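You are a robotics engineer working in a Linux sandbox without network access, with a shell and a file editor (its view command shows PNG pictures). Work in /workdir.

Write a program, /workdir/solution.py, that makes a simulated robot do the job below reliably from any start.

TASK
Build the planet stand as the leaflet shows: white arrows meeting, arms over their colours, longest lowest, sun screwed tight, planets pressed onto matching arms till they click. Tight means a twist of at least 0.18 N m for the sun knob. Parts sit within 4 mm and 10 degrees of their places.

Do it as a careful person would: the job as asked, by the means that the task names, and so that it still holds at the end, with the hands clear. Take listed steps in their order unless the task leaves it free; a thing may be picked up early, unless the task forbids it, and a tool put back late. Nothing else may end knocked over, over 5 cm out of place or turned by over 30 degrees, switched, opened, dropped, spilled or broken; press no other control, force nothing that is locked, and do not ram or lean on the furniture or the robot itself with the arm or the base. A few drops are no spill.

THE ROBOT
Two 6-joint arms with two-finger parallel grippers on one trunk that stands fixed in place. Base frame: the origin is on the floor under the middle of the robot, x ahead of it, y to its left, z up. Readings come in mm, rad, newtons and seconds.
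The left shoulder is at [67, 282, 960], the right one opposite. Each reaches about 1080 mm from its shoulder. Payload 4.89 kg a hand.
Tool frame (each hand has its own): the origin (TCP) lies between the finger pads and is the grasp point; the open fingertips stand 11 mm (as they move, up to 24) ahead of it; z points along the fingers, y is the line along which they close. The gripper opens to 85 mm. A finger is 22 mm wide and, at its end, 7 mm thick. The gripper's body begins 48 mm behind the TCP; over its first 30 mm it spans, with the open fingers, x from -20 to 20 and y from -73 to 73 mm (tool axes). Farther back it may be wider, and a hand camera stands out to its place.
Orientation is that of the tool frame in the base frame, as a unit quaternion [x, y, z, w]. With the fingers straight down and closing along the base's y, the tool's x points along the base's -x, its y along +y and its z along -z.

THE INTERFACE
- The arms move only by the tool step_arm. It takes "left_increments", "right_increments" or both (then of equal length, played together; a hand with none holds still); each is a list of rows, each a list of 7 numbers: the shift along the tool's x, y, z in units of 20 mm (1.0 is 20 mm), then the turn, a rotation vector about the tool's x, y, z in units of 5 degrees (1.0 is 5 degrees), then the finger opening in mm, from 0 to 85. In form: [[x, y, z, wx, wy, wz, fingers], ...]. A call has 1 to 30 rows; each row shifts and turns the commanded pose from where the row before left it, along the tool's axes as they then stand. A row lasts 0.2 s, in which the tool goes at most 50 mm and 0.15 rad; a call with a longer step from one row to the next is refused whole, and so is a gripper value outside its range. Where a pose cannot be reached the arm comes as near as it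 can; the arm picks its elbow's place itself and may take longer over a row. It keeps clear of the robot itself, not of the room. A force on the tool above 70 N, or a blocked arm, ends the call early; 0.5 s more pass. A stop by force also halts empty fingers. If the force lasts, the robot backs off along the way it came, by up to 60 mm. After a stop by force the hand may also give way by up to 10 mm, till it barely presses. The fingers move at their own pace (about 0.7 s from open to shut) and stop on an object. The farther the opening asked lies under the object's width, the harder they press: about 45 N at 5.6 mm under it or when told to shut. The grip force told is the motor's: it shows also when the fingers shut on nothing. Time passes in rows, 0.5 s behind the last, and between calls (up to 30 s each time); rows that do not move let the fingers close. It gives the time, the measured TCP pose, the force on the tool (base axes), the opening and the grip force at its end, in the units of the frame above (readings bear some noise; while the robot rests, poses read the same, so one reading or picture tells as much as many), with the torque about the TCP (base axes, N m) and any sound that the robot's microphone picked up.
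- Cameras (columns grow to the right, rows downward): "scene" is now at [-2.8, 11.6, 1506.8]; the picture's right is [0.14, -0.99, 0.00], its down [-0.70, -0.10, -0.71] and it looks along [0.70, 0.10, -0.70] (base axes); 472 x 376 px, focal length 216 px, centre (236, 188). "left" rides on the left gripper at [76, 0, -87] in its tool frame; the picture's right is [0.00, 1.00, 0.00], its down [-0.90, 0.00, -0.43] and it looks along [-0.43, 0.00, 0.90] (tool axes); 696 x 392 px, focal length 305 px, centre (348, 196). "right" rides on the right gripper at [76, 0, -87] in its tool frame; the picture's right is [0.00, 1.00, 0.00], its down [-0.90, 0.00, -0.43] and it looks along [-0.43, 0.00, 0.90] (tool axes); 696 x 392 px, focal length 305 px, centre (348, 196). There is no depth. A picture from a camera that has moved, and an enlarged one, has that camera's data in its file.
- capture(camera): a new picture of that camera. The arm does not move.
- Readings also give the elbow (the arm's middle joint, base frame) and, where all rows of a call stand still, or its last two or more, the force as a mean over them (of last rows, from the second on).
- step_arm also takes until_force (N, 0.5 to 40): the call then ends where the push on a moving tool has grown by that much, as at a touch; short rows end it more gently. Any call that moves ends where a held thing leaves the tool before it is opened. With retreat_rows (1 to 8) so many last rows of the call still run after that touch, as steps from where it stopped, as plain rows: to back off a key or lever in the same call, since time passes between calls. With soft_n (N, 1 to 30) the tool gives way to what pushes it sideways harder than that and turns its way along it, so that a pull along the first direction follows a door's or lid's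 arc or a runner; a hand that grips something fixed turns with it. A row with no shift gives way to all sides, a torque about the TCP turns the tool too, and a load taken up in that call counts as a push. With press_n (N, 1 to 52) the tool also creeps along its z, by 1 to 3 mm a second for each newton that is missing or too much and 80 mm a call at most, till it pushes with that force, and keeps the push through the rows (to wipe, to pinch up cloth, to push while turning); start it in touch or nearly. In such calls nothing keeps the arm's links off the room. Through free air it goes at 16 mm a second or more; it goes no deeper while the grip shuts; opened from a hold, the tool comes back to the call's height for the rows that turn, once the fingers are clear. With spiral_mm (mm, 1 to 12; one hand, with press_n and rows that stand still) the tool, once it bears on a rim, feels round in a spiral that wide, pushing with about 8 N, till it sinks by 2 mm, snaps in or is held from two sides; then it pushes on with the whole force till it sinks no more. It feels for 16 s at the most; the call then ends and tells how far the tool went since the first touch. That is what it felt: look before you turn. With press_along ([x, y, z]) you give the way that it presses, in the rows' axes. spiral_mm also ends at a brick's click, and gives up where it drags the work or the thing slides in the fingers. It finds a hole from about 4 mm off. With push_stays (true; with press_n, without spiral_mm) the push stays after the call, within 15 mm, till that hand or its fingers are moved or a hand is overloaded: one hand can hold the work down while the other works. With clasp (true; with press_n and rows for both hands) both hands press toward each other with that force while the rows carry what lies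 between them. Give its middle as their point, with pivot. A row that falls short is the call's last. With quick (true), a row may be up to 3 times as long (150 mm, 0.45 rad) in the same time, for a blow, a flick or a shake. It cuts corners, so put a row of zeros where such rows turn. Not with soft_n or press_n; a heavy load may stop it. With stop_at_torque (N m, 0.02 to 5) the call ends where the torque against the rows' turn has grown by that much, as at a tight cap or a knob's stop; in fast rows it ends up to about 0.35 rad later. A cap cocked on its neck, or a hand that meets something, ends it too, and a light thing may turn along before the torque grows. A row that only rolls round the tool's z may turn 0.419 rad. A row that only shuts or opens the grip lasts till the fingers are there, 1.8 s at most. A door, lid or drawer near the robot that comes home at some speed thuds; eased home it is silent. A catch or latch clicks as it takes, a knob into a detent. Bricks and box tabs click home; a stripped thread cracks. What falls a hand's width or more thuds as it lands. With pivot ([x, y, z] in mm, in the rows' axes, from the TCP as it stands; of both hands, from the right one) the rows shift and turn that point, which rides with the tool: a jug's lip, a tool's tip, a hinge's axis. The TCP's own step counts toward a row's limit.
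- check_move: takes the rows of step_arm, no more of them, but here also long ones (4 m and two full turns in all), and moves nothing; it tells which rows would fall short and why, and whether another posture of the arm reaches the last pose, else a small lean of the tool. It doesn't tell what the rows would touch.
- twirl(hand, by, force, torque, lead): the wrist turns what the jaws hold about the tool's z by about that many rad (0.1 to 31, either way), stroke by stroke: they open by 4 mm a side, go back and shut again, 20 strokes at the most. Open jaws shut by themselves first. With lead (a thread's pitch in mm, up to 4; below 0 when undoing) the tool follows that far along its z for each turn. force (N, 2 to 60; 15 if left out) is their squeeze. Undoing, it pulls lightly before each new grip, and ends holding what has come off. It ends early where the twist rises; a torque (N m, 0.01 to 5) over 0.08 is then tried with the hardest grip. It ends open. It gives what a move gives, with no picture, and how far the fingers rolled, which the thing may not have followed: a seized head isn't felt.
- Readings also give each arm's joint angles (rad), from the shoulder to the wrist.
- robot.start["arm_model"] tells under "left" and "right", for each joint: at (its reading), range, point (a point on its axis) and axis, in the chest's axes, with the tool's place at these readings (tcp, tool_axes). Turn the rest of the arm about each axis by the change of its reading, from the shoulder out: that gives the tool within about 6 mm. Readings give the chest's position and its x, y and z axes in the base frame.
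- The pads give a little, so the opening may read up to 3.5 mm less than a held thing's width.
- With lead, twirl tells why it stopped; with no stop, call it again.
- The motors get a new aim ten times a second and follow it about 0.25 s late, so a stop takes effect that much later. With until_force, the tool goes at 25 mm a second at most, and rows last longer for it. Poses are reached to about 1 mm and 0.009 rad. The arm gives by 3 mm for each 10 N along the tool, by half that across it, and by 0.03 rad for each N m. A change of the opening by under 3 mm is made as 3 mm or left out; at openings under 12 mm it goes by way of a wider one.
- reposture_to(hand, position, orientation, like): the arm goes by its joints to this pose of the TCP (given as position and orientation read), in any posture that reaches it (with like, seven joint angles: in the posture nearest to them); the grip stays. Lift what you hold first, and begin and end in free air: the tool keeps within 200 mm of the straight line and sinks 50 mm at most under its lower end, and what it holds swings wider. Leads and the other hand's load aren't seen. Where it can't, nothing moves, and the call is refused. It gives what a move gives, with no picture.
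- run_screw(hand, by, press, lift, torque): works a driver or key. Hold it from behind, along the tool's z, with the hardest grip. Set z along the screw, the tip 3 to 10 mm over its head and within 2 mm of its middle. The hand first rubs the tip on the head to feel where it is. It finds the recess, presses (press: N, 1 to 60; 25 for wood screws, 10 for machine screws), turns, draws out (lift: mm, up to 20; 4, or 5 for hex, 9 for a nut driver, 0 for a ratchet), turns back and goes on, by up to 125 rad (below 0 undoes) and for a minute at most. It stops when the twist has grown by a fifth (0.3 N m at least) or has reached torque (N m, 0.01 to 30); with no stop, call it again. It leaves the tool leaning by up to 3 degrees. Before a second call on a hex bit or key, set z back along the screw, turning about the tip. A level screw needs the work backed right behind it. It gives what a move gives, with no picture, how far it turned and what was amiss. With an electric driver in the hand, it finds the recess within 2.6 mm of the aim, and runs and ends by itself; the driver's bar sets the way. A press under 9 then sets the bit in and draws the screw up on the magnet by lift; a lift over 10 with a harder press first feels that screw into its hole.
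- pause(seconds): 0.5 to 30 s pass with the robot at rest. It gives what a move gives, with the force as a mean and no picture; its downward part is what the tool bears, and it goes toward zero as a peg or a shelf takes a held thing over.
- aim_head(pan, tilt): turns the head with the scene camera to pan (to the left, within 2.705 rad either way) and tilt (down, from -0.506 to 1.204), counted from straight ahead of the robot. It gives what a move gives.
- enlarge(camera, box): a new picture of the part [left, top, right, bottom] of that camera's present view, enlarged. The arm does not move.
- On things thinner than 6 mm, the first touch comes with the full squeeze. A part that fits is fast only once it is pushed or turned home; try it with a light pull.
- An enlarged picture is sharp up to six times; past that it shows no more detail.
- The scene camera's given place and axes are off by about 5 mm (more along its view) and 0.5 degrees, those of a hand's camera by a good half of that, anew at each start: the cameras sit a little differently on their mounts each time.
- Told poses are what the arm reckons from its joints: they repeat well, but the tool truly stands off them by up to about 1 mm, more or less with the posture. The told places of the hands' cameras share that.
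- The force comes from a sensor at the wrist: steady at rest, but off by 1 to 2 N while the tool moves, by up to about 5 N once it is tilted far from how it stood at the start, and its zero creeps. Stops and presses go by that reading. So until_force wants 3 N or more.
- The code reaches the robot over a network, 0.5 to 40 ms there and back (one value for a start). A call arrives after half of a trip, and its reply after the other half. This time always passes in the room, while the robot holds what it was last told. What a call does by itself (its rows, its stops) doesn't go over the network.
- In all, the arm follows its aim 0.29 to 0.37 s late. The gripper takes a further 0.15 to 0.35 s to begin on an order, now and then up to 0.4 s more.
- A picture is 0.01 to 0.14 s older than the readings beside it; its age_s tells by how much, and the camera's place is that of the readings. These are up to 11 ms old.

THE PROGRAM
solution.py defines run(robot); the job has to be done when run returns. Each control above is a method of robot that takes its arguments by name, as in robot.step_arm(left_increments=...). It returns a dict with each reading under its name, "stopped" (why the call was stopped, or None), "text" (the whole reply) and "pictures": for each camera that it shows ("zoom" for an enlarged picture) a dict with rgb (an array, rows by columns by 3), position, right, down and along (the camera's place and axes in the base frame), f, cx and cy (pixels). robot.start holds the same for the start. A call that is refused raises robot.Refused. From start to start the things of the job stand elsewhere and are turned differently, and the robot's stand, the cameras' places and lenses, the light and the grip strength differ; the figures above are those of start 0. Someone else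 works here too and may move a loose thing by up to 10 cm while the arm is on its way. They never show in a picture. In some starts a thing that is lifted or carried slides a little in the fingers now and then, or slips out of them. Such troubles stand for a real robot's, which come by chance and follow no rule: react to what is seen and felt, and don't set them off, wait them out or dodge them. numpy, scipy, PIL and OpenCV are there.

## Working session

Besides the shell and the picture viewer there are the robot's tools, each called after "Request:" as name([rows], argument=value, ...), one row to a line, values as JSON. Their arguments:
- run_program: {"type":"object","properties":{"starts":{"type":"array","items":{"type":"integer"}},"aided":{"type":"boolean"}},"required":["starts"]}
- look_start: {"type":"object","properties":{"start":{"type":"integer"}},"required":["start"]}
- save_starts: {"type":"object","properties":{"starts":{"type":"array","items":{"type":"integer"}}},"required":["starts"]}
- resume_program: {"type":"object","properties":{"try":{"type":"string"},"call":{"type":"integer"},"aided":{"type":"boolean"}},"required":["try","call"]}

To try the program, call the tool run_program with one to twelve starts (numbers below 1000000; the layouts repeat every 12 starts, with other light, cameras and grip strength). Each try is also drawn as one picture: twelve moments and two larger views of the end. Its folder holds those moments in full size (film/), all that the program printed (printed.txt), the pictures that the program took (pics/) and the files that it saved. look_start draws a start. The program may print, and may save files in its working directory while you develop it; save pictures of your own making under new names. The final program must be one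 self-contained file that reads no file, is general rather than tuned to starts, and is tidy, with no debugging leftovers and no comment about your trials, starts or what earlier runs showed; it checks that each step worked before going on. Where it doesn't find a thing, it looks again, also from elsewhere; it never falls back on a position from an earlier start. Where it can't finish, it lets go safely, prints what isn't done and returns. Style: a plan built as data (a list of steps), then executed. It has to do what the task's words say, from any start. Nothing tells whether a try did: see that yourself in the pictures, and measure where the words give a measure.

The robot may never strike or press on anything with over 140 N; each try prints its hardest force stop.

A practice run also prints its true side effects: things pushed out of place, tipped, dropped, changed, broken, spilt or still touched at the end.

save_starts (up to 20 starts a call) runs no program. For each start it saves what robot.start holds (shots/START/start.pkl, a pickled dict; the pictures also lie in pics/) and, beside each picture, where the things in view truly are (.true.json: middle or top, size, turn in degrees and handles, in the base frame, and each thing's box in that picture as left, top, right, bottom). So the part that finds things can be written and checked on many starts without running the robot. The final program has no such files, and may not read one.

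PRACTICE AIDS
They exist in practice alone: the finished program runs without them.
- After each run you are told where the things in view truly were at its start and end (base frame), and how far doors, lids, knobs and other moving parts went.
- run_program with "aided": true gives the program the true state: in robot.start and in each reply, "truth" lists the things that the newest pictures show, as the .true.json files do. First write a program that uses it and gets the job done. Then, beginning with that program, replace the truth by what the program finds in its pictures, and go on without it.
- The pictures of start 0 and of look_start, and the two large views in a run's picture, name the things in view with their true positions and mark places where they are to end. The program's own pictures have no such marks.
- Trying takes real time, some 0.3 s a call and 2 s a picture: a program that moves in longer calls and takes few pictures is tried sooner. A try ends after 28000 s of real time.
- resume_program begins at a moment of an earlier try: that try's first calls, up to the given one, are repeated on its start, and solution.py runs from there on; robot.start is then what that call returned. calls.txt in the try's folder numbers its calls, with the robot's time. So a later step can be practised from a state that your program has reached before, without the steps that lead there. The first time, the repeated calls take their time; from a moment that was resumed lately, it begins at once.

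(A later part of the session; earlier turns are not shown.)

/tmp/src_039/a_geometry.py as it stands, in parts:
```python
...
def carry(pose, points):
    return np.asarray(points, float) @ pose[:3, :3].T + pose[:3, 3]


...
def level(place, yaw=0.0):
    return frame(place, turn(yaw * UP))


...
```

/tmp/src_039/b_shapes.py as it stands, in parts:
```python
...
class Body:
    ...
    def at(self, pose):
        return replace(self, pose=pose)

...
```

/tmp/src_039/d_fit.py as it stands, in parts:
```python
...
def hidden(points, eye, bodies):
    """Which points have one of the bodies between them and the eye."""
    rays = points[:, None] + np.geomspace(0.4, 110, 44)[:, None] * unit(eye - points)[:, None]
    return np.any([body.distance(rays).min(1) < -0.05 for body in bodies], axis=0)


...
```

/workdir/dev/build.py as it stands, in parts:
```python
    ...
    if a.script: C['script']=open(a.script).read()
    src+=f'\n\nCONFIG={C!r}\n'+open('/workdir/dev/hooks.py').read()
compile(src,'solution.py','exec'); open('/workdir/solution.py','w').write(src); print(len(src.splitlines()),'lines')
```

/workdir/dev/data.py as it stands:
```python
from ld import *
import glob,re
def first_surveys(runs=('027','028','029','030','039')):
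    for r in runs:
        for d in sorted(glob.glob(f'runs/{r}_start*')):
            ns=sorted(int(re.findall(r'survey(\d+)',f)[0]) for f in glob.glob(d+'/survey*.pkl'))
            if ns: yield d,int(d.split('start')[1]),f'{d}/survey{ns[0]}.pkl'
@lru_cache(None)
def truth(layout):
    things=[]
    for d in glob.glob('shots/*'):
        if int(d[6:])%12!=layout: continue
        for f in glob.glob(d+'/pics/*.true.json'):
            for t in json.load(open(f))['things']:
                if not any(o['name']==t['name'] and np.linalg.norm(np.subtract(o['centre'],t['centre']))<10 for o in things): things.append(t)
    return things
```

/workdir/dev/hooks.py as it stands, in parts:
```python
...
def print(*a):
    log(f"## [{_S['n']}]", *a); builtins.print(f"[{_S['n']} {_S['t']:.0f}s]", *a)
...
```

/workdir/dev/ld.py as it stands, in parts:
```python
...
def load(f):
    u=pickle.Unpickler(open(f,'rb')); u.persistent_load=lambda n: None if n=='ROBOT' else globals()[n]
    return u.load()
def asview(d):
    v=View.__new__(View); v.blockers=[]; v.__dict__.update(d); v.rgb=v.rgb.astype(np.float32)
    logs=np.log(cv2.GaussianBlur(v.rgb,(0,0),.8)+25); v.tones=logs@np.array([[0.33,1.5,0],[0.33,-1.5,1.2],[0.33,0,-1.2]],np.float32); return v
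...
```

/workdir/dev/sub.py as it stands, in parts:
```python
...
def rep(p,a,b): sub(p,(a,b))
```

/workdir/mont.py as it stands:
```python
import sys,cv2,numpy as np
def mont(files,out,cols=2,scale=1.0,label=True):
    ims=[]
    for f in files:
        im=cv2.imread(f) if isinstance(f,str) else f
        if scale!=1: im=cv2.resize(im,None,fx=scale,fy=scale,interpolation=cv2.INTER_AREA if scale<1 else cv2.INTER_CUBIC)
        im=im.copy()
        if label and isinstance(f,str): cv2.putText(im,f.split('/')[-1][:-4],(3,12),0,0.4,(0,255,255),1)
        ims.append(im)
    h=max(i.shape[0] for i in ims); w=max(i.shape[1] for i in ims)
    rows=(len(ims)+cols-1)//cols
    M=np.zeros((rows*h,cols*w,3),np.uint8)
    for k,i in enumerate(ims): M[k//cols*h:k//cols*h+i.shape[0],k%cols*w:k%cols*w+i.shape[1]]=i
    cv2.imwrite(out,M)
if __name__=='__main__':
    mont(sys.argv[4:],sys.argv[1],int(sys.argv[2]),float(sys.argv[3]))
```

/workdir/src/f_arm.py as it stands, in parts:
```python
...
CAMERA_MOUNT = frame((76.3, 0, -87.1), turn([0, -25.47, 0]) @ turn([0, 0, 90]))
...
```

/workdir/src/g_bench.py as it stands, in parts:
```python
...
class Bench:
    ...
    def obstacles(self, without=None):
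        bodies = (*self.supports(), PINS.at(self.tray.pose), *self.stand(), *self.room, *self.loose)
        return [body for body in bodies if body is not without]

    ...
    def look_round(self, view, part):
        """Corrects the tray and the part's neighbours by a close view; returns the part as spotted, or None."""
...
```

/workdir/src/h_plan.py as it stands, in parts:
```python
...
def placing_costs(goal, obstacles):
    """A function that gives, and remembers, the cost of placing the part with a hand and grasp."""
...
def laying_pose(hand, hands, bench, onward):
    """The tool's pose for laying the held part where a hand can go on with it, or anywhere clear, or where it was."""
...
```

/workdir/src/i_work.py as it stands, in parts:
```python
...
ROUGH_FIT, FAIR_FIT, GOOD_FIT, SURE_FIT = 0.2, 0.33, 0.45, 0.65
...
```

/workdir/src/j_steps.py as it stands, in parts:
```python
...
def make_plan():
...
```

```bash
cd /workdir && awk 'length>120{print FILENAME": "FNR": "length": "$0}' src/*.py; cat dev/sub.py; cat dev/ld.py; cat /tmp/tsurv.py; ls runs/039_start70/*.pkl | head -80 | xargs -n1 basename | tr '\n' ' '
```

```text
src/c_parts.py: 126: 123:         return replace(part, solids=part.solids[:1], skin=None, pose=level(part.place), leeway=part.depth - part.width / 2)
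src/h_plan.py: 7: 121: DETOURS = ((0, 0), (100, 0), (150, 0), (150, 0.25), (210, 0), (210, 0.25), (260, 0.15), (210, 0.6), (300, 0.4), (300, 1))
src/h_plan.py: 250: 121:     """A free pose from which the hand's camera sees the point obliquely, past the screens and not along shunned rays."""
src/h_plan.py: 277: 123:         shown &= ~hidden(stub, carry(pose, CAMERA_MOUNT[:3, 3]), [body.at(pose @ body.pose) for body in carried] + screens)
src/i_work.py: 224: 121:         if share < (ROUGH_FIT if part.leeway else GOOD_FIT) or np.linalg.norm(seen.place - part.place) > 6 + part.leeway:
src/i_work.py: 274: 123:         target = laying_pose(hand, self.hands, self.bench, placing_costs(goal, self.bench.obstacles()) if own else no_cost)
src/i_work.py: 290: 125:         """Takes a part in any grasp, however shallow or rough, and lays it on a clear place; tells whether there was one."""
src/j_steps.py: 58: 121:     """The tool's pose that sets a tipped part straight, a little toward its raised side, which is where it is caught."""
def sub(p,*pairs):
    p='/workdir/'+p; s=open(p).read()
    for a,b in pairs:
        assert a in s,(p,a); s=s.replace(a,b)
    open(p,'w').write(s)
def between(p,a,b,new):
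    p='/workdir/'+p; s=open(p).read(); i=s.index(a); j=s.index(b,i) if b else len(s)
    open(p,'w').write(s[:i]+new+s[j:])
def rep(p,a,b): sub(p,(a,b))
from dims import *
import io
from PIL import Image
def load(f):
    u=pickle.Unpickler(open(f,'rb')); u.persistent_load=lambda n: None if n=='ROBOT' else globals()[n]
    return u.load()
def asview(d):
    v=View.__new__(View); v.blockers=[]; v.__dict__.update(d); v.rgb=v.rgb.astype(np.float32)
    logs=np.log(cv2.GaussianBlur(v.rgb,(0,0),.8)+25); v.tones=logs@np.array([[0.33,1.5,0],[0.33,-1.5,1.2],[0.33,0,-1.2]],np.float32); return v
def picview(f,corr=np.eye(4)):
    d=json.load(open(f[:-4]+'.json')); d['rgb']=np.array(Image.open(f).convert('RGB')); return View(d,corr)
np.set_printoptions(precision=2,suppress=True,linewidth=200)
import sys; sys.path.insert(0,'dev')
from data import *
NAME={'zodiac dial':'dial','brass spacer':'spacer','sun knob':'sun'}
tot=bad=0
for d,s,f in first_surveys(('027','029','030','039')):
    bench,view,parts=load(f); view=asview(view)
    plan=[st.part for st in make_plan()]
    found=bench.spot_parts(view,plan)
    T=[(NAME.get(t['name'],t['name'].replace('planet arm','arm')),np.array(t['centre'])) for t in truth(s%12) if 'stand' not in t['name']]
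    wrong=[(p.name,p.place.round()) for p in found if not any(n==p.name and np.linalg.norm((c-middle_of(p))[:2])<16 for n,c in T) and sum(n==p.name for n,c in T)>=sum(q.name==p.name for q in plan)]
    miss=[p.name for p in plan if sum(q.name==p.name for q in found)<sum(q.name==p.name for q in plan)]
    if wrong or miss: print(d,'wrong',wrong,'miss',miss); bad+=len(wrong)+len(set(miss))
print('bad',bad)
round1035.pkl round1050.pkl round1084.pkl round1119.pkl round112.pkl round1239.pkl round1242.pkl round142.pkl round1439.pkl round1468.pkl round1499.pkl round1528.pkl round1544.pkl round175.pkl round194.pkl round227.pkl round254.pkl round281.pkl round29.pkl round316.pkl round340.pkl round363.pkl round396.pkl round429.pkl round461.pkl round56.pkl round650.pkl round665.pkl round697.pkl round90.pkl state0.pkl state1.pkl state10.pkl state11.pkl state12.pkl state13.pkl state14.pkl state15.pkl state16.pkl state2.pkl state3.pkl state4.pkl state5.pkl state6.pkl state7.pkl state8.pkl state9.pkl survey1008.pkl survey1014.pkl survey1016.pkl survey1018.pkl survey1021.pkl survey1024.pkl survey1027.pkl survey1030.pkl survey1081.pkl survey1116.pkl survey1151.pkl survey1157.pkl survey1159.pkl survey1161.pkl survey1165.pkl survey1168.pkl survey1171.pkl survey1174.pkl survey1191.pkl survey1197.pkl survey1199.pkl survey1201.pkl survey1205.pkl survey1210.pkl survey1214.pkl survey1218.pkl survey1236.pkl survey1251.pkl survey1253.pkl survey1255.pkl survey1259.pkl survey1263.pkl survey1266.pkl 
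```

```bash
cd /workdir && cat > /tmp/p1.py <<'EOF'
import sys; sys.path.insert(0,'/workdir/dev')
from sub import *
rep('src/c_parts.py','''        return replace(part, solids=part.solids[:1], skin=None, pose=level(part.place), leeway=part.depth - part.width / 2)
''','''        sticking_out = part.depth - part.width / 2
        return replace(part, solids=part.solids[:1], skin=None, pose=level(part.place), leeway=sticking_out)
''')
rep('src/h_plan.py','''DETOURS = ((0, 0), (100, 0), (150, 0), (150, 0.25), (210, 0), (210, 0.25), (260, 0.15), (210, 0.6), (300, 0.4), (300, 1))
''','''DETOURS = ((0, 0), (100, 0), (150, 0), (150, 0.25), (210, 0), (210, 0.25), (260, 0.15), (210, 0.6),
           (300, 0.4), (300, 1))
''')
rep('src/h_plan.py','''    """A free pose from which the hand's camera sees the point obliquely, past the screens and not along shunned rays."""''',
'''    """A free pose from which the hand's camera sees the point obliquely, past the screens, along no shunned ray."""''')
rep('src/h_plan.py','''        shown &= ~hidden(stub, carry(pose, CAMERA_MOUNT[:3, 3]), [body.at(pose @ body.pose) for body in carried] + screens)
''','''        blockers = [body.at(pose @ body.pose) for body in carried] + screens
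        shown &= ~hidden(stub, carry(pose, CAMERA_MOUNT[:3, 3]), blockers)
''')
rep('src/i_work.py','''        if share < (ROUGH_FIT if part.leeway else GOOD_FIT) or np.linalg.norm(seen.place - part.place) > 6 + part.leeway:
''','''        moved = np.linalg.norm(seen.place - part.place)
        if share < (ROUGH_FIT if part.leeway else GOOD_FIT) or moved > 6 + part.leeway:
''')
rep('src/i_work.py','''        target = laying_pose(hand, self.hands, self.bench, placing_costs(goal, self.bench.obstacles()) if own else no_cost)
''','''        onward = placing_costs(goal, self.bench.obstacles()) if own else no_cost
        target = laying_pose(hand, self.hands, self.bench, onward)
''')
rep('src/i_work.py','''        """Takes a part in any grasp, however shallow or rough, and lays it on a clear place; tells whether there was one."""''',
'''        """Takes a part in any grasp, however shallow or rough, to a clear place; tells whether there was a grasp."""''')
rep('src/j_steps.py','''    """The tool's pose that sets a tipped part straight, a little toward its raised side, which is where it is caught."""''',
'''    """The tool's pose that sets a tipped part straight, a little toward its raised side, where it is caught."""''')
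EOF
python3 /tmp/p1.py; awk 'length>120{print FILENAME": "FNR": "length": "$0}' src/*.py; python3 dev/build.py --drops 0.1; cat dev/dims.py | head -30; grep -n "green planet" runs/039_start70/log.txt | sed -n 1,60p | cut -c1-220
```

```text
2234 lines
from eng import *
def fitdims(make,d0,items,iters=12,sig=None,spread=(3,3,3,10,10,5),span=10,others=(),anchor=0):
    """make(d,key)->Body; items: list of [key,pose,views(,spread)]"""
    names=list(d0); d=dict(d0); n=len(names); tot=np.zeros(n+6*len(items))
    for it in range(iters):
        w0=max(1.8,span*0.5*0.7**it); J=[];M=[];T=[]
        for k,item in enumerate(items):
            key,pose,views=item[:3]; b=make(d,key).at(pose)
            bs=[make({**d,nm:d[nm]+1e-3},key) for nm in names]
            for v in views:
                eye=carry(inverse(pose),v.eye); sp=max(.5,5/v.pixels_per_mm(b.place))+1.234e-2
                E=lambda bb:np.vstack([s.edges(eye,sp) for s in bb.solids])
                e=E(b); P=carry(pose,e[:,:3]); uv=v.project(P); al=v.project(P+.1*e[:,3:]@pose[:3,:3].T)-uv
                keep=v.shows(uv,4)&(np.linalg.norm(al,axis=1)>.02*v.pixels_per_mm(b.place)); keep[keep]=~hidden(P[keep],v.eye,[b,*others])
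                nr=unit(al)[:,::-1]*[1,-1]; j=np.zeros((len(e),n+6*len(items)))
                for i,bb in enumerate(bs):
                    e2=E(bb)
                    if len(e2)==len(e): j[:,i]=((v.project(carry(pose,e2[:,:3]))-uv)*nr).sum(1)/1e-3
                for i,st in enumerate(np.eye(6)): j[:,n+6*k+i]=((v.project(carry(nudged(pose,.01*st),e[:,:3]))-uv)*nr).sum(1)/.01
                uv,nr,j=uv[keep],nr[keep],j[keep]
                if len(uv)==0: continue
                off=np.arange(-span,span+1); ac=uv[:,None]+off[:,None]*nr[:,None]
                t=sum(sample(v.tones,ac+s*nr[:,None,::-1]*[1,-1]) for s in(-2,0,2))/3
                S=np.linalg.norm(gaussian_filter1d(t,.8,axis=1,order=1,mode='nearest'),axis=2); r=np.arange(len(S))
                pk_=(S[:,1:-1]>=S[:,:-2])&(S[:,1:-1]>=S[:,2:]); lk=pk_*S[:,1:-1]*np.exp(-.5*(off[1:-1]/w0)**2); be=lk.argmax(1)+1
                a,tp,c=(S[r,be+s] for s in(-1,0,1)); M.append(be-span+np.clip(.5*(a-c)/np.minimum(a-2*tp+c,-1e-9),-.5,.5)); T.append((lk.max(1)>0)*tp**2/(tp**2+.03**2)); J.append(j)
        J=np.vstack(J);M=np.concatenate(M);T=np.concatenate(T); x=np.zeros(J.shape[1])
        pr=np.r_[[(sig or {}).get(nm,.5) for nm in names],np.concatenate([np.maximum(i[3] if len(i)>3 else spread,1e-3) for i in items])]
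        for _ in range(6):
            w=T/(1+((M-J@x)/(w0/1.8))**2)**2/4; H=J.T*w@J+np.diag(1/pr**2); x=np.linalg.solve(H,J.T@(w*M)-anchor*tot/pr**2)
1030:==== step 13 green planet call 1032 time 1808.8
1034:   fit223 locate green planet q=0.96 at [772.96 388.2  761.56] d [-0.4   0.19 -0.41] rot [-94.18  13.29 -11.28] tilt 94.9 yaw -15.5
1035:   grasp green planet inf None None 1.4s
1036:   grasp green planet 1.55 left (90, 180) 1.1s
1038:   fit224 close_in green planet q=0.79 at [772.02 388.96 762.08] d [-0.93  0.76  0.52] rot [ 0.65 -0.13  0.52] tilt 94.2 yaw -15.0
1043:   fit225 check_hold green planet q=0.67 at [770.96 389.41 801.37] d [-0.01  0.21 -0.02] rot [ 0.49 -0.16 -0.38] tilt 93.7 yaw -15.4
1051:   fit227 locate green planet q=0.86 at [821.58 163.56 759.18] d [-0.34  0.57 -2.8 ] rot [-54.73 -44.39   8.48] tilt 70.4 yaw 31.1
1052:   grasp green planet 3.25 left (60, 180) 2.1s
1054:   fit228 close_in green planet q=0.89 at [822.42 163.06 760.06] d [ 0.85 -0.5   0.88] rot [ 0.03 -0.35  0.77] tilt 70.6 yaw 32.0
1060:   fit229 check_hold green planet q=0.74 at [821.97 163.02 800.05] d [-0.03  0.02  0.21] rot [-3.23 -2.86 -0.66] tilt 74.8 yaw 33.9
1064:## [1061] green planet: the green planet is no longer in the fingers
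1076:   fit232 inspect green planet q=0.20 at [973.97  21.15 885.81] d [-0.85 -0.46 -1.37] rot [-1.01  0.11  0.01] tilt 1.0 yaw 90.0
1077:   fit233 inspect green planet q=0.19 at [975.15  22.21 892.42] d [0.33 0.6  0.25] rot [-0.43  0.42 -0.01] tilt 0.6 yaw 90.0
1083:   fit235 locate green planet q=0.80 at [898.95  95.74 763.31] d [-1.01  2.38  1.34] rot [-41.61  68.18   1.73] tilt 79.9 yaw -40.8
1084:   grasp green planet inf None None 0.9s
1085:   grasp green planet inf None None 2.2s
1086:   grasp green planet inf None None 5.4s
1087:   grasp green planet inf None None 1.6s
1088:   grasp green planet 6.96 left (60, 15) 4.7s
1091:   fit236 close_in green planet q=1.00 at [898.49  96.36 763.06] d [-0.45  0.62 -0.25] rot [ 0. -0. -0.] tilt 0.0 yaw -0.0
1097:   fit237 check_hold green planet q=0.76 at [902.67  95.6  800.6 ] d [ 3.6   0.23 -0.52] rot [0. 0. 0.] tilt 0.7 yaw -0.0
1101:## [1096] green planet: the green planet is no longer in the fingers
1113:   fit240 inspect green planet q=0.24 at [981.09  11.9  886.41] d [-0.86 -0.25 -0.76] rot [-0.46  0.39  0.  ] tilt 0.6 yaw 87.0
1114:   fit241 inspect green planet q=0.23 at [979.93  10.32 891.42] d [-2.02 -1.83 -0.75] rot [-4.12 -0.1  -0.11] tilt 4.1 yaw 86.9
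1120:   fit243 locate green planet q=0.90 at [891.6  153.04 761.04] d [ 0.08  0.92 -0.93] rot [32.8  66.06  4.02] tilt 73.7 yaw 38.9
1121:   grasp green planet 4.83 left (70, 180) 0.6s
1123:   fit244 close_in green planet q=0.82 at [890.6  153.66 762.74] d [-1.    0.62  1.7 ] rot [-0.87 -1.87  0.1 ] tilt 71.7 yaw 36.2
1128:   fit245 check_hold green planet q=0.83 at [891.49 153.12 802.12] d [ 1.01 -0.27 -1.33] rot [1.01 2.29 0.05] tilt 74.2 yaw 39.6
1132:## [1129] green planet: the green planet is no longer in the fingers
1146:   fit248 inspect green planet q=0.19 at [980.72  11.34 886.05] d [-1.09 -0.64 -1.13] rot [-0.11 -0.11 -0.01] tilt 0.2 yaw 86.9
1147:   fit249 inspect green planet q=0.19 at [980.22  10.33 891.74] d [-1.58 -1.65 -0.43] rot [-2.9  -0.58 -0.03] tilt 3.0 yaw 86.9
1149:   spotted 3 of 5 missing ['orange planet', 'green planet']
1150:   spotted 3 of 5 missing ['orange planet', 'green planet']
1152:   spotted 0 of 1 missing ['green planet']
1154:   spotted 0 of 1 missing ['green planet']
1158:   spotted 0 of 1 missing ['green planet']
1161:   spotted 0 of 1 missing ['green planet']
1164:   spotted 0 of 1 missing ['green planet']
1167:   spotted 0 of 1 missing ['green planet']
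1168:## [1174] green planet: the green planet is not to be found
1177:   fit252 inspect green planet q=0.19 at [981.29  12.07 886.62] d [-0.6  -0.22 -0.56] rot [-0.74  0.72 -0.  ] tilt 1.0 yaw 87.0
1178:   fit253 inspect green planet q=0.19 at [980.07  10.59 891.06] d [-1.82 -1.71 -1.11] rot [-5.05 -0.13 -0.11] tilt 5.1 yaw 86.9
1180:   spotted 3 of 5 missing ['orange planet', 'green planet']
1181:   spotted 3 of 5 missing ['orange planet', 'green planet']
1183:   spotted 0 of 1 missing ['green planet']
1185:   spotted 0 of 1 missing ['green planet']
1189:   spotted 0 of 1 missing ['green planet']
1194:   spotted 0 of 1 missing ['green planet']
1198:   spotted 0 of 1 missing ['green planet']
1202:   spotted 0 of 1 missing ['green planet']
1203:## [1218] green planet: the green planet is not to be found
1212:   fit256 inspect green planet q=0.21 at [981.17  11.71 886.  ] d [-0.96 -0.36 -1.17] rot [-0.63 -0.42 -0.02] tilt 0.8 yaw 87.0
1213:   fit257 inspect green planet q=0.17 at [980.06  10.39 890.74] d [-2.06 -1.68 -1.44] rot [-5.01 -0.37 -0.08] tilt 5.0 yaw 86.9
1220:   fit259 locate green planet q=0.13 at [980.28  78.18 796.11] d [-15.4   16.06  34.14] rot [ 0.25  0.17 -0.  ] tilt 0.3 yaw -0.0
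1223:   fit261 locate green planet q=0.10 at [997.12  66.45 768.47] d [1.45 4.33 6.5 ] rot [ 0.    0.   -0.01] tilt 0.0 yaw -0.0
1226:   spotted 3 of 5 missing ['orange planet', 'green planet']
1228:   spotted 0 of 1 missing ['green planet']
1230:   spotted 0 of 1 missing ['green planet']
1234:   spotted 0 of 1 missing ['green planet']
1238:   spotted 0 of 1 missing ['green planet']
```

```bash
cd /workdir && cat dev/eng.py | head -20; cat > /tmp/t70.py <<'EOF'
import sys,time; sys.path.insert(0,'dev')
from ld import *
new={s.part.name:s.part for s in make_plan()}
for n in (1239,1242):
    bench,view,part=load(f'runs/039_start70/round{n}.pkl'); view=asview(view)
    i=[k for k,p in enumerate(bench.loose) if p is part][0]
    bench.loose=[new[p.name].at(p.pose) for p in bench.loose]; part=bench.loose[i]
    t=time.time(); r=bench.look_round(view,part); print(n,part.name,part.place,r and r.place,time.time()-t)
    cv2.imwrite(f'/tmp/r{n}.png',view.rgb[:,:,::-1])
EOF
python3 /tmp/t70.py; grep -n -i "green planet" runs/039_start70/printed.txt | tail -5; ls runs/039_start70 | grep -v pkl | grep -v survey
```

```text
import sys,glob,pickle,json,time
sys.path.insert(0,'/workdir'); sys.path.insert(0,'/workdir/dev')
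for f in sorted(glob.glob('/workdir/src/*.py')):
    exec(compile(open(f).read(),f,'exec'))
from mont import mont
def pk(f): return pickle.load(open(f,'rb'))
def over(view,bodies,S=2,others=(),crop=None,gain=1.0,size=None):
    im=cv2.resize(cv2.convertScaleAbs(view.rgb[:,:,::-1],alpha=gain),None,fx=S,fy=S,interpolation=cv2.INTER_CUBIC)
    for b in bodies:
        P,uv,n=visible_edges(b,view,others)
        for q in uv: cv2.circle(im,tuple(np.round(((q+.5)*S-.5)*16).astype(int)),int(12 if S>=1.5 else 6),(0,255,0),-1,cv2.LINE_AA,4)
    if crop is not None:
        c=(view.project(np.array(crop))+.5)*S; w,h=size or (300,300)
        im=cv2.getRectSubPix(im,(w,h),(float(c[0]),float(c[1])))
    return im
1239 green planet [995.68  62.12 761.97] [960.68  58.37 785.97] 0.08107590675354004
1242 green planet [995.68  62.12 761.97] [958.18  59.62 785.97] 0.08002996444702148
21:[1311 2339s] green planet: the green planet is not to be found
22:[1352 2410s] green planet: the green planet is not to be found
23:[1392 2482s] green planet: the green planet is not to be found
24:[1433 2555s] green planet: the green planet is not to be found
26:[1572 2800s] Not done: orange planet, green planet
calls.txt
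film
film.png
fits
ft.txt
log.txt
pics
printed.txt
solution.py[ WARN:0@0.446] global loadsave.cpp:1063 imwrite_ Unsupported depth image for selected encoder is fallbacked to CV_8U.
```

```bash
cd /workdir && cp -r src /tmp/src_040 && (nohup python3 /tmp/tsurv.py > /tmp/tsurv.out 2>&1 &)
```

```text
(no output)
```

Request:
run_program(starts=[72,73,74,75,76,77,78,79,80,81,82,83])

```text
start 72: the program ran to its end; ended at 1142 s after 675 calls; force stops 0; side effects: none; picture: runs/041_start72/film.png
truly, at the start (base frame, mm): zodiac dial middle [861.0, 295.0, 755.0], turned -8.0 degrees; blue planet arm middle [768.0, -118.0, 764.0], turned 91.0 degrees; brass spacer middle [699.0, -225.0, 754.0], turned 130.0 degrees; orange planet arm middle [882.0, -162.0, 764.0], turned -94.0 degrees; brass spacer middle [993.0, -338.0, 745.0], turned 138.0 degrees; red planet arm middle [661.0, 45.0, 764.0], turned 169.0 degrees; brass spacer middle [926.0, -294.0, 754.0], turned 18.0 degrees; green planet arm middle [690.0, 205.0, 764.0], turned 96.0 degrees; brass spacer middle [698.0, -90.0, 754.0], turned 161.0 degrees; grey planet arm middle [938.0, -114.0, 764.0], turned -75.0 degrees; brass spacer middle [773.0, -249.0, 754.0], turned 114.0 degrees; blue planet middle [681.0, 424.0, 765.0], turned -90.0 degrees; orange planet middle [893.0, 531.0, 757.0], turned 67.0 degrees; red planet middle [789.0, 491.0, 761.0], turned -78.0 degrees; green planet middle [862.0, 493.0, 762.0], turned 3.0 degrees; grey planet middle [893.0, 422.0, 760.0], turned -149.0 degrees
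truly, at the end (base frame, mm): zodiac dial middle [861.0, 84.0, 779.0], turned -90.0 degrees; blue planet arm middle [861.0, 141.0, 801.0], turned 90.0 degrees; red planet arm middle [825.0, 64.0, 840.0], turned -151.0 degrees; green planet arm middle [889.0, 100.0, 860.0], turned 29.0 degrees; blue planet middle [861.0, 206.0, 828.0], turned 153.0 degrees; red planet middle [784.0, 41.0, 864.0], turned 167.0 degrees; green planet middle [923.0, 119.0, 885.0], turned -53.0 degrees; sun knob middle [860.0, 84.0, 910.0], turned 52.0 degrees
[569 975s] grey planet: the grey planet is no longer in the fingers
[675 1142s] The stand is built.

start 73: the program ran to its end; ended at 1155 s after 754 calls; force stops 0; side effects: none; picture: runs/041_start73/film.png
truly, at the start (base frame, mm): zodiac dial middle [890.0, 280.0, 755.0], turned -65.0 degrees; blue planet arm middle [887.0, -384.0, 764.0], turned -86.0 degrees; brass spacer middle [676.0, -380.0, 754.0], turned -108.0 degrees; orange planet arm middle [792.0, -367.0, 764.0], turned -52.0 degrees; brass spacer middle [880.0, -224.0, 754.0], turned -90.0 degrees; red planet arm middle [825.0, -196.0, 764.0], turned -90.0 degrees; brass spacer middle [729.0, -254.0, 754.0], turned -7.0 degrees; green planet arm middle [685.0, -143.0, 764.0], turned -142.0 degrees; brass spacer middle [935.0, -275.0, 754.0], turned 170.0 degrees; grey planet arm middle [917.0, -112.0, 764.0], turned 18.0 degrees; brass spacer middle [656.0, -266.0, 752.0], turned 69.0 degrees; blue planet middle [712.0, 176.0, 765.0], turned -17.0 degrees; orange planet middle [707.0, 314.0, 765.0], turned -170.0 degrees; red planet middle [683.0, 486.0, 752.0], turned 45.0 degrees; green planet middle [750.0, 490.0, 752.0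], turned 91.0 degrees; grey planet middle [838.0, 417.0, 760.0], turned -76.0 degrees
truly, at the end (base frame, mm): zodiac dial middle [860.0, 34.0, 779.0], turned -90.0 degrees; blue planet arm middle [860.0, 92.0, 801.0], turned 90.0 degrees; orange planet arm middle [902.0, 10.0, 821.0], turned -30.0 degrees; red planet arm middle [825.0, 14.0, 841.0], turned -150.0 degrees; brass spacer middle [926.0, -251.0, 754.0], turned 170.0 degrees; grey planet arm middle [823.0, -41.0, 791.0], turned 54.0 degrees; blue planet middle [713.0, 178.0, 765.0], turned 69.0 degrees; orange planet middle [709.0, 306.0, 766.0], turned -82.0 degrees; red planet middle [683.0, 486.0, 752.0], turned 45.0 degrees; green planet middle [750.0, 490.0, 752.0], turned 91.0 degrees; grey planet middle [838.0, 417.0, 760.0], turned -76.0 degrees; sun knob middle [740.0, 245.0, 768.0], turned 93.0 degrees
[148 216s] spacer: the spacer is no longer in the fingers
[330 475s] grey arm: the grey arm is no longer in the fingers
[377 545s] grey arm: the grey arm is not to be found
[422 613s] grey arm: the grey arm is not to be found
[470 687s] grey arm: the grey arm is not to be found
[514 757s] grey arm: the grey arm is not to be found
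[564 840s] grey arm: the grey arm is not to be found
[611 919s] grey arm: the grey arm is not to be found
[660 999s] grey arm: the grey arm is not to be found
[707 1077s] grey arm: the grey arm is not to be found
[751 1149s] grey arm: the grey arm is not to be found
[754 1155s] Not done: grey arm, spacer, sun, orange planet, green planet, grey planet, red planet, blue planet

start 74: the program ran to its end; ended at 1259 s after 743 calls; force stops 0; side effects: none; picture: runs/041_start74/film.png
truly, at the start (base frame, mm): zodiac dial middle [871.0, 211.0, 755.0], turned 171.0 degrees; blue planet arm middle [703.0, -44.0, 764.0], turned 64.0 degrees; brass spacer middle [722.0, -352.0, 754.0], turned -3.0 degrees; orange planet arm middle [882.0, -262.0, 764.0], turned -94.0 degrees; brass spacer middle [914.0, -401.0, 754.0], turned -135.0 degrees; red planet arm middle [793.0, -245.0, 764.0], turned 118.0 degrees; brass spacer middle [668.0, -371.0, 754.0], turned -173.0 degrees; green planet arm middle [672.0, -254.0, 764.0], turned -106.0 degrees; grey planet arm middle [944.0, -230.0, 764.0], turned -92.0 degrees; brass spacer middle [834.0, -345.0, 754.0], turned 155.0 degrees; blue planet middle [731.0, 427.0, 754.0], turned 111.0 degrees; orange planet middle [874.0, 415.0, 757.0], turned 62.0 degrees; red planet middle [730.0, 328.0, 761.0], turned 14.0 degrees; green planet middle [669.0, 294.0, 763.0], turned 106.0 degrees; grey planet middle [703.0, 151.0, 760.0], turned 151.0 degrees; sun knob middle [940.0, 400.0, 766.0], turned 114.0 degrees
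truly, at the end (base frame, mm): zodiac dial middle [860.0, -16.0, 779.0], turned -90.0 degrees; blue planet arm middle [860.0, 41.0, 801.0], turned 90.0 degrees; red planet arm middle [825.0, -35.0, 840.0], turned -151.0 degrees; blue planet middle [860.0, 106.0, 828.0], turned -159.0 degrees; sun knob middle [860.0, -16.0, 910.0], turned 70.0 degrees
[117 184s] orange arm: the orange arm is no longer in the fingers
[277 424s] green arm: the green arm is no longer in the fingers
[743 1259s] The stand is built.

start 75: the program ran to its end; ended at 1418 s after 814 calls; force stops 0; side effects: none; picture: runs/041_start75/film.png
truly, at the start (base frame, mm): zodiac dial middle [911.0, 283.0, 755.0], turned 81.0 degrees; blue planet arm middle [693.0, -126.0, 764.0], turned -163.0 degrees; brass spacer middle [888.0, -357.0, 754.0], turned -113.0 degrees; orange planet arm middle [882.0, -212.0, 764.0], turned -94.0 degrees; brass spacer middle [801.0, -93.0, 754.0], turned -17.0 degrees; red planet arm middle [809.0, -242.0, 764.0], turned 89.0 degrees; brass spacer middle [718.0, -261.0, 754.0], turned -30.0 degrees; green planet arm middle [685.0, 78.0, 764.0], turned 128.0 degrees; brass spacer middle [673.0, -234.0, 754.0], turned 69.0 degrees; grey planet arm middle [932.0, -151.0, 764.0], turned -96.0 degrees; brass spacer middle [654.0, -37.0, 751.0], turned 27.0 degrees; blue planet middle [691.0, 437.0, 765.0], turned 36.0 degrees; orange planet middle [962.0, 441.0, 765.0], turned 25.0 degrees; red planet middle [775.0, 529.0, 752.0], turned -108.0 degrees; green planet middle [600.0, 408.0, 752.0], turned -21.0 degrees; grey planet middle [862.0, 426.0, 760.0], turned 77.0 degrees
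truly, at the end (base frame, mm): zodiac dial middle [860.0, 33.0, 779.0], turned -90.0 degrees; blue planet arm middle [860.0, 91.0, 801.0], turned 90.0 degrees; brass spacer middle [860.0, 34.0, 840.0], turned -93.0 degrees; red planet arm middle [825.0, 14.0, 840.0], turned -151.0 degrees; brass spacer middle [860.0, 34.0, 860.0], turned -32.0 degrees; green planet arm middle [888.0, 49.0, 860.0], turned 29.0 degrees; brass spacer middle [860.0, 34.0, 880.0], turned 47.0 degrees; grey planet arm middle [859.0, 9.0, 880.0], turned -92.0 degrees; blue planet middle [861.0, 155.0, 828.0], turned 145.0 degrees; orange planet middle [949.0, -20.0, 849.0], turned -120.0 degrees; green planet middle [923.0, 68.0, 885.0], turned -169.0 degrees; grey planet middle [859.0, -22.0, 903.0], turned -165.0 degrees; sun knob middle [860.0, 34.0, 910.0], turned 46.0 degrees
[174 278s] red arm: the red arm has moved
[223 362s] spacer: the spacer is no longer in the fingers
[249 406s] spacer: the spacer is no longer in the fingers
[270 440s] spacer: the fingers met something at the spacer
[291 477s] spacer: the fingers met something at the spacer
[311 512s] spacer: the fingers met something at the spacer
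[814 1418s] The stand is built.

start 76: the program ran to its end; ended at 1234 s after 748 calls; force stops 0; side effects: none; picture: runs/041_start76/film.png
truly, at the start (base frame, mm): zodiac dial middle [890.0, 330.0, 755.0], turned -65.0 degrees; blue planet arm middle [689.0, -156.0, 764.0], turned 45.0 degrees; brass spacer middle [946.0, -178.0, 754.0], turned -38.0 degrees; orange planet arm middle [882.0, -162.0, 764.0], turned -94.0 degrees; brass spacer middle [859.0, -268.0, 754.0], turned 58.0 degrees; red planet arm middle [825.0, -146.0, 764.0], turned -90.0 degrees; brass spacer middle [787.0, -297.0, 754.0], turned -93.0 degrees; green planet arm middle [693.0, 115.0, 764.0], turned -72.0 degrees; brass spacer middle [780.0, -87.0, 754.0], turned -90.0 degrees; grey planet arm middle [717.0, -11.0, 764.0], turned 94.0 degrees; blue planet middle [692.0, 497.0, 765.0], turned 76.0 degrees; orange planet middle [924.0, 476.0, 766.0], turned -85.0 degrees; red planet middle [635.0, 285.0, 752.0], turned -173.0 degrees; green planet middle [631.0, 444.0, 753.0], turned -145.0 degrees; grey planet middle [883.0, 470.0, 764.0], turned -90.0 degrees; sun knob middle [669.0, 349.0, 768.0], turned 77.0 degrees
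truly, at the end (base frame, mm): zodiac dial middle [860.0, 85.0, 779.0], turned -90.0 degrees; blue planet arm middle [860.0, 142.0, 801.0], turned 90.0 degrees; brass spacer middle [860.0, 84.0, 801.0], turned -69.0 degrees; orange planet arm middle [902.0, 60.0, 821.0], turned -30.0 degrees; brass spacer middle [860.0, 85.0, 821.0], turned 74.0 degrees; red planet arm middle [825.0, 64.0, 840.0], turned -150.0 degrees; green planet arm middle [888.0, 100.0, 860.0], turned 30.0 degrees; brass spacer middle [860.0, 85.0, 840.0], turned -179.0 degrees; brass spacer middle [859.0, 84.0, 860.0], turned 19.0 degrees; blue planet middle [861.0, 206.0, 828.0], turned 119.0 degrees; orange planet middle [950.0, 32.0, 849.0], turned -120.0 degrees; red planet middle [784.0, 40.0, 864.0], turned -131.0 degrees; green planet middle [922.0, 120.0, 885.0], turned -120.0 degrees; sun knob middle [860.0, 84.0, 910.0], turned -175.0 degrees
[251 369s] green arm: the green arm is no longer in the fingers
[409 607s] sun: the sun is no longer in the fingers
[748 1234s] The stand is built.

start 77: the program ran to its end; ended at 1455 s after 873 calls; force stops 0; side effects: none; picture: runs/041_start77/film.png
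truly, at the start (base frame, mm): zodiac dial middle [851.0, 271.0, 755.0], turned -172.0 degrees; blue planet arm middle [766.0, -169.0, 764.0], turned 95.0 degrees; brass spacer middle [863.0, -109.0, 754.0], turned -150.0 degrees; orange planet arm middle [690.0, -203.0, 764.0], turned 62.0 degrees; brass spacer middle [935.0, -275.0, 754.0], turned 81.0 degrees; red planet arm middle [825.0, -196.0, 764.0], turned -90.0 degrees; brass spacer middle [984.0, -340.0, 752.0], turned -101.0 degrees; green planet arm middle [640.0, -325.0, 761.0], turned -157.0 degrees; brass spacer middle [721.0, -292.0, 754.0], turned -104.0 degrees; grey planet arm middle [812.0, -304.0, 764.0], turned 170.0 degrees; brass spacer middle [649.0, -92.0, 750.0], turned -92.0 degrees; blue planet middle [796.0, 401.0, 765.0], turned 179.0 degrees; orange planet middle [846.0, 507.0, 757.0], turned 94.0 degrees; red planet middle [673.0, 299.0, 761.0], turned 7.0 degrees; green planet middle [719.0, 367.0, 763.0], turned 175.0 degrees; grey planet middle [1030.0, 473.0, 751.0], turned -49.0 degrees
truly, at the end (base frame, mm): zodiac dial middle [861.0, 34.0, 779.0], turned -90.0 degrees; blue planet arm middle [861.0, 92.0, 801.0], turned 89.0 degrees; brass spacer middle [861.0, 35.0, 840.0], turned 134.0 degrees; orange planet arm middle [902.0, 10.0, 821.0], turned -31.0 degrees; brass spacer middle [860.0, 35.0, 860.0], turned 156.0 degrees; red planet arm middle [825.0, 15.0, 840.0], turned -151.0 degrees; green planet arm middle [889.0, 50.0, 860.0], turned 29.0 degrees; brass spacer middle [860.0, 35.0, 880.0], turned -153.0 degrees; grey planet arm middle [860.0, 10.0, 880.0], turned -91.0 degrees; blue planet middle [862.0, 156.0, 828.0], turned 116.0 degrees; orange planet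 middle [950.0, -18.0, 849.0], turned 95.0 degrees; red planet middle [784.0, -8.0, 864.0], turned -134.0 degrees; green planet middle [923.0, 69.0, 885.0], turned 120.0 degrees; grey planet middle [859.0, -21.0, 903.0], turned 59.0 degrees; sun knob middle [860.0, 35.0, 910.0], turned 81.0 degrees
[138 202s] orange arm: the orange arm is no longer in the fingers
[197 303s] spacer: the spacer is no longer in the fingers
[354 518s] spacer: the spacer is no longer in the fingers
[470 686s] sun: the sun is not properly in the hand
[763 1275s] red planet: the red planet is no longer in the fingers
[826 1385s] blue planet: the blue planet is no longer in the fingers
[873 1455s] The stand is built.

start 78: the program ran to its end; ended at 1429 s after 844 calls; force stops 0; side effects: none; picture: runs/041_start78/film.png
truly, at the start (base frame, mm): zodiac dial middle [886.0, 298.0, 755.0], turned 4.0 degrees; blue planet arm middle [767.0, -167.0, 764.0], turned 99.0 degrees; brass spacer middle [726.0, -48.0, 754.0], turned 40.0 degrees; orange planet arm middle [854.0, -94.0, 764.0], turned -53.0 degrees; brass spacer middle [902.0, -208.0, 754.0], turned -50.0 degrees; red planet arm middle [656.0, 39.0, 764.0], turned -171.0 degrees; brass spacer middle [874.0, -271.0, 754.0], turned -107.0 degrees; green planet arm middle [804.0, -322.0, 764.0], turned -59.0 degrees; brass spacer middle [646.0, -34.0, 745.0], turned 12.0 degrees; grey planet arm middle [944.0, -130.0, 764.0], turned -92.0 degrees; brass spacer middle [703.0, -156.0, 754.0], turned -96.0 degrees; blue planet middle [665.0, 415.0, 765.0], turned 43.0 degrees; orange planet middle [929.0, 551.0, 755.0], turned 35.0 degrees; red planet middle [685.0, 209.0, 761.0], turned 104.0 degrees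; green planet middle [790.0, 522.0, 752.0], turned 107.0 degrees; grey planet middle [711.0, 300.0, 760.0], turned 169.0 degrees
truly, at the end (base frame, mm): zodiac dial middle [860.0, 84.0, 779.0], turned -90.0 degrees; blue planet arm middle [860.0, 141.0, 801.0], turned 90.0 degrees; brass spacer middle [861.0, 84.0, 840.0], turned 100.0 degrees; orange planet arm middle [902.0, 60.0, 820.0], turned -31.0 degrees; red planet arm middle [825.0, 65.0, 840.0], turned -151.0 degrees; green planet arm middle [888.0, 100.0, 860.0], turned 29.0 degrees; brass spacer middle [860.0, 85.0, 820.0], turned -167.0 degrees; grey planet arm middle [860.0, 60.0, 880.0], turned -91.0 degrees; brass spacer middle [860.0, 84.0, 801.0], turned 160.0 degrees; blue planet middle [860.0, 206.0, 828.0], turned -123.0 degrees; red planet middle [784.0, 41.0, 864.0], turned 167.0 degrees; green planet middle [923.0, 119.0, 885.0], turned 31.0 degrees; sun knob middle [860.0, 84.0, 910.0], turned 59.0 degrees
[300 452s] grey arm: the grey arm is no longer in the fingers
[684 1187s] grey planet: the grey planet is no longer in the fingers
[714 1233s] grey planet: the grey planet is no longer in the fingers
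[798 1361s] blue planet: the blue planet is no longer in the fingers
[844 1429s] The stand is built.

start 79: the program ran to its end; ended at 1232 s after 739 calls; force stops 0; side effects: none; picture: runs/041_start79/film.png
truly, at the start (base frame, mm): zodiac dial middle [890.0, 380.0, 755.0], turned -65.0 degrees; blue planet arm middle [685.0, -181.0, 764.0], turned -161.0 degrees; brass spacer middle [778.0, -63.0, 754.0], turned 15.0 degrees; orange planet arm middle [882.0, -112.0, 764.0], turned -94.0 degrees; brass spacer middle [850.0, -10.0, 754.0], turned 140.0 degrees; red planet arm middle [825.0, -96.0, 764.0], turned -90.0 degrees; brass spacer middle [714.0, -261.0, 754.0], turned -134.0 degrees; green planet arm middle [688.0, -43.0, 764.0], turned -94.0 degrees; brass spacer middle [659.0, -295.0, 750.0], turned -50.0 degrees; grey planet arm middle [944.0, -80.0, 764.0], turned -92.0 degrees; brass spacer middle [812.0, -247.0, 754.0], turned -144.0 degrees; blue planet middle [681.0, 211.0, 765.0], turned -44.0 degrees; orange planet middle [735.0, 274.0, 765.0], turned 98.0 degrees; red planet middle [644.0, 289.0, 752.0], turned -140.0 degrees; green planet middle [749.0, 454.0, 763.0], turned -99.0 degrees; sun knob middle [695.0, 379.0, 768.0], turned -136.0 degrees
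truly, at the end (base frame, mm): zodiac dial middle [860.0, 134.0, 779.0], turned -90.0 degrees; blue planet arm middle [861.0, 191.0, 801.0], turned 89.0 degrees; orange planet arm middle [901.0, 109.0, 820.0], turned -31.0 degrees; red planet arm middle [825.0, 115.0, 840.0], turned -151.0 degrees; brass spacer middle [860.0, 134.0, 840.0], turned 90.0 degrees; green planet arm middle [889.0, 149.0, 860.0], turned 28.0 degrees; brass spacer middle [860.0, 134.0, 821.0], turned 95.0 degrees; brass spacer middle [860.0, 133.0, 801.0], turned -116.0 degrees; blue planet middle [861.0, 255.0, 828.0], turned 151.0 degrees; red planet middle [783.0, 92.0, 864.0], turned 165.0 degrees; green planet middle [923.0, 168.0, 885.0], turned 117.0 degrees; sun knob middle [860.0, 134.0, 910.0], turned 64.0 degrees
[237 371s] green arm: the green arm has moved
[323 504s] grey arm: the grey arm is no longer in the fingers
[739 1232s] The stand is built.

start 80: the program ran to its end; ended at 1411 s after 809 calls; force stops 0; side effects: none; picture: runs/041_start80/film.png
truly, at the start (base frame, mm): zodiac dial middle [959.0, 362.0, 755.0], turned 81.0 degrees; blue planet arm middle [944.0, -315.0, 761.0], turned -113.0 degrees; brass spacer middle [988.0, -99.0, 754.0], turned 169.0 degrees; orange planet arm middle [932.0, -112.0, 764.0], turned -94.0 degrees; brass spacer middle [910.0, -203.0, 754.0], turned -115.0 degrees; red planet arm middle [806.0, -161.0, 764.0], turned -99.0 degrees; brass spacer middle [744.0, -199.0, 754.0], turned -106.0 degrees; green planet arm middle [727.0, -41.0, 764.0], turned -153.0 degrees; brass spacer middle [699.0, -207.0, 750.0], turned 163.0 degrees; grey planet arm middle [705.0, 133.0, 764.0], turned 156.0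 degrees; blue planet middle [842.0, 575.0, 754.0], turned 107.0 degrees; orange planet middle [827.0, 450.0, 766.0], turned 125.0 degrees; red planet middle [663.0, 332.0, 752.0], turned -20.0 degrees; green planet middle [752.0, 328.0, 763.0], turned -103.0 degrees; grey planet middle [955.0, 525.0, 760.0], turned 35.0 degrees; sun knob middle [806.0, 279.0, 768.0], turned -86.0 degrees
truly, at the end (base frame, mm): zodiac dial middle [910.0, 134.0, 779.0], turned -91.0 degrees; blue planet arm middle [910.0, 191.0, 801.0], turned 90.0 degrees; red planet arm middle [875.0, 114.0, 840.0], turned -150.0 degrees; blue planet middle [911.0, 255.0, 828.0], turned -160.0 degrees; red planet middle [834.0, 90.0, 864.0], turned 158.0 degrees; sun knob middle [910.0, 134.0, 910.0], turned 50.0 degrees
[38 45s] dial: the dial is no longer in the fingers
[242 399s] red arm: the red arm is no longer in the fingers
[587 1022s] orange planet: the orange planet is no longer in the fingers
[618 1074s] orange planet: the orange planet is no longer in the fingers
[809 1411s] The stand is built.

start 81: the program ran to its end; ended at 1364 s after 864 calls; force stops 0; side effects: none; picture: runs/041_start81/film.png
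truly, at the start (base frame, mm): zodiac dial middle [865.0, 216.0, 755.0], turned -175.0 degrees; blue planet arm middle [768.0, -271.0, 764.0], turned -87.0 degrees; brass spacer middle [861.0, -399.0, 754.0], turned -21.0 degrees; orange planet arm middle [882.0, -262.0, 764.0], turned -94.0 degrees; brass spacer middle [717.0, -110.0, 754.0], turned -49.0 degrees; red planet arm middle [825.0, -246.0, 764.0], turned -90.0 degrees; brass spacer middle [661.0, -263.0, 754.0], turned 42.0 degrees; green planet arm middle [684.0, 34.0, 764.0], turned 118.0 degrees; brass spacer middle [686.0, -198.0, 754.0], turned 166.0 degrees; grey planet arm middle [945.0, -416.0, 764.0], turned 101.0 degrees; brass spacer middle [727.0, -394.0, 754.0], turned -176.0 degrees; blue planet middle [741.0, 323.0, 765.0], turned -176.0 degrees; orange planet middle [842.0, 370.0, 765.0], turned 105.0 degrees; red planet middle [722.0, 131.0, 761.0], turned 91.0 degrees; green planet middle [997.0, 394.0, 752.0], turned 51.0 degrees; grey planet middle [708.0, 193.0, 760.0], turned 73.0 degrees
truly, at the end (base frame, mm): zodiac dial middle [861.0, -16.0, 779.0], turned -90.0 degrees; blue planet arm middle [861.0, 41.0, 801.0], turned 90.0 degrees; red planet arm middle [825.0, -36.0, 840.0], turned -151.0 degrees; green planet arm middle [888.0, -1.0, 860.0], turned 29.0 degrees; grey planet arm middle [860.0, -41.0, 880.0], turned -91.0 degrees; blue planet middle [861.0, 105.0, 828.0], turned -42.0 degrees; green planet middle [923.0, 18.0, 885.0], turned 59.0 degrees; sun knob middle [860.0, -16.0, 910.0], turned 54.0 degrees
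[152 215s] orange arm: the orange arm is no longer in the fingers
[456 629s] sun: the sun is no longer in the fingers
[808 1275s] blue planet: the blue planet is no longer in the fingers
[864 1364s] The stand is built.

start 82: the program ran to its end; ended at 1247 s after 760 calls; force stops 0; side effects: none; picture: runs/041_start82/film.png
truly, at the start (base frame, mm): zodiac dial middle [928.0, 218.0, 755.0], turned -113.0 degrees; blue planet arm middle [818.0, -271.0, 764.0], turned -87.0 degrees; brass spacer middle [776.0, -139.0, 754.0], turned 150.0 degrees; orange planet arm middle [932.0, -262.0, 764.0], turned -94.0 degrees; brass spacer middle [934.0, -375.0, 754.0], turned -159.0 degrees; red planet arm middle [826.0, -432.0, 764.0], turned -129.0 degrees; brass spacer middle [997.0, -416.0, 754.0], turned -99.0 degrees; green planet arm middle [693.0, -271.0, 761.0], turned -142.0 degrees; brass spacer middle [914.0, -428.0, 754.0], turned 178.0 degrees; grey planet arm middle [747.0, -73.0, 764.0], turned -36.0 degrees; brass spacer middle [705.0, -387.0, 752.0], turned -165.0 degrees; blue planet middle [962.0, 421.0, 755.0], turned 139.0 degrees; orange planet middle [852.0, 426.0, 756.0], turned 64.0 degrees; red planet middle [737.0, 225.0, 761.0], turned -91.0 degrees; green planet middle [772.0, 381.0, 763.0], turned 77.0 degrees; grey planet middle [788.0, 261.0, 760.0], turned -128.0 degrees
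truly, at the end (base frame, mm): zodiac dial middle [910.0, -16.0, 779.0], turned -90.0 degrees; blue planet arm middle [910.0, 41.0, 801.0], turned 89.0 degrees; red planet arm middle [875.0, -35.0, 840.0], turned -151.0 degrees; green planet arm middle [938.0, 0.0, 860.0], turned 29.0 degrees; grey planet arm middle [909.0, -40.0, 880.0], turned -91.0 degrees; blue planet middle [911.0, 106.0, 828.0], turned 120.0 degrees; green planet middle [972.0, 19.0, 885.0], turned 87.0 degrees; sun knob middle [910.0, -16.0, 910.0], turned 52.0 degrees
[104 146s] spacer: the spacer is no longer in the fingers
[760 1247s] The stand is built.

start 83: the program ran to its end; ended at 1316 s after 822 calls; force stops 0; side effects: none; picture: runs/041_start83/film.png
truly, at the start (base frame, mm): zodiac dial middle [876.0, 399.0, 755.0], turned -8.0 degrees; blue planet arm middle [683.0, 112.0, 764.0], turned 136.0 degrees; brass spacer middle [896.0, -228.0, 754.0], turned -80.0 degrees; orange planet arm middle [882.0, -112.0, 764.0], turned -94.0 degrees; brass spacer middle [890.0, -296.0, 750.0], turned -31.0 degrees; red planet arm middle [784.0, -211.0, 764.0], turned 10.0 degrees; brass spacer middle [662.0, -179.0, 754.0], turned 98.0 degrees; green planet arm middle [894.0, -1.0, 764.0], turned 5.0 degrees; brass spacer middle [761.0, -74.0, 754.0], turned 0.0 degrees; grey planet arm middle [695.0, -79.0, 764.0], turned 145.0 degrees; brass spacer middle [668.0, -291.0, 751.0], turned -177.0 degrees; blue planet middle [733.0, 285.0, 765.0], turned -31.0 degrees; orange planet middle [832.0, 579.0, 755.0], turned 126.0 degrees; red planet middle [748.0, 511.0, 761.0], turned -49.0 degrees; grey planet middle [883.0, 520.0, 764.0], turned -90.0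 degrees; sun knob middle [639.0, 416.0, 760.0], turned -139.0 degrees
truly, at the end (base frame, mm): zodiac dial middle [860.0, 134.0, 779.0], turned -90.0 degrees; blue planet arm middle [860.0, 191.0, 801.0], turned 89.0 degrees; brass spacer middle [860.0, 135.0, 820.0], turned -5.0 degrees; orange planet arm middle [902.0, 110.0, 820.0], turned -30.0 degrees; brass spacer middle [860.0, 134.0, 840.0], turned 96.0 degrees; red planet arm middle [825.0, 114.0, 840.0], turned -150.0 degrees; green planet arm middle [888.0, 150.0, 860.0], turned 30.0 degrees; grey planet arm middle [859.0, 110.0, 880.0], turned -90.0 degrees; brass spacer middle [860.0, 134.0, 801.0], turned -12.0 degrees; blue planet middle [861.0, 256.0, 828.0], turned -174.0 degrees; orange planet middle [949.0, 82.0, 849.0], turned -134.0 degrees; red planet middle [784.0, 91.0, 864.0], turned 148.0 degrees; green planet middle [922.0, 170.0, 885.0], turned -54.0 degrees; grey planet middle [777.0, -42.0, 760.0], turned -45.0 degrees; sun knob middle [860.0, 134.0, 910.0], turned 21.0 degrees
[146 233s] spacer: the spacer is no longer in the fingers
[313 444s] spacer: the fingers met something at the spacer
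[335 479s] spacer: the fingers met something at the spacer
[356 513s] spacer: the fingers met something at the spacer
[653 1055s] orange planet: the orange planet is no longer in the fingers
[822 1316s] The stand is built.
```

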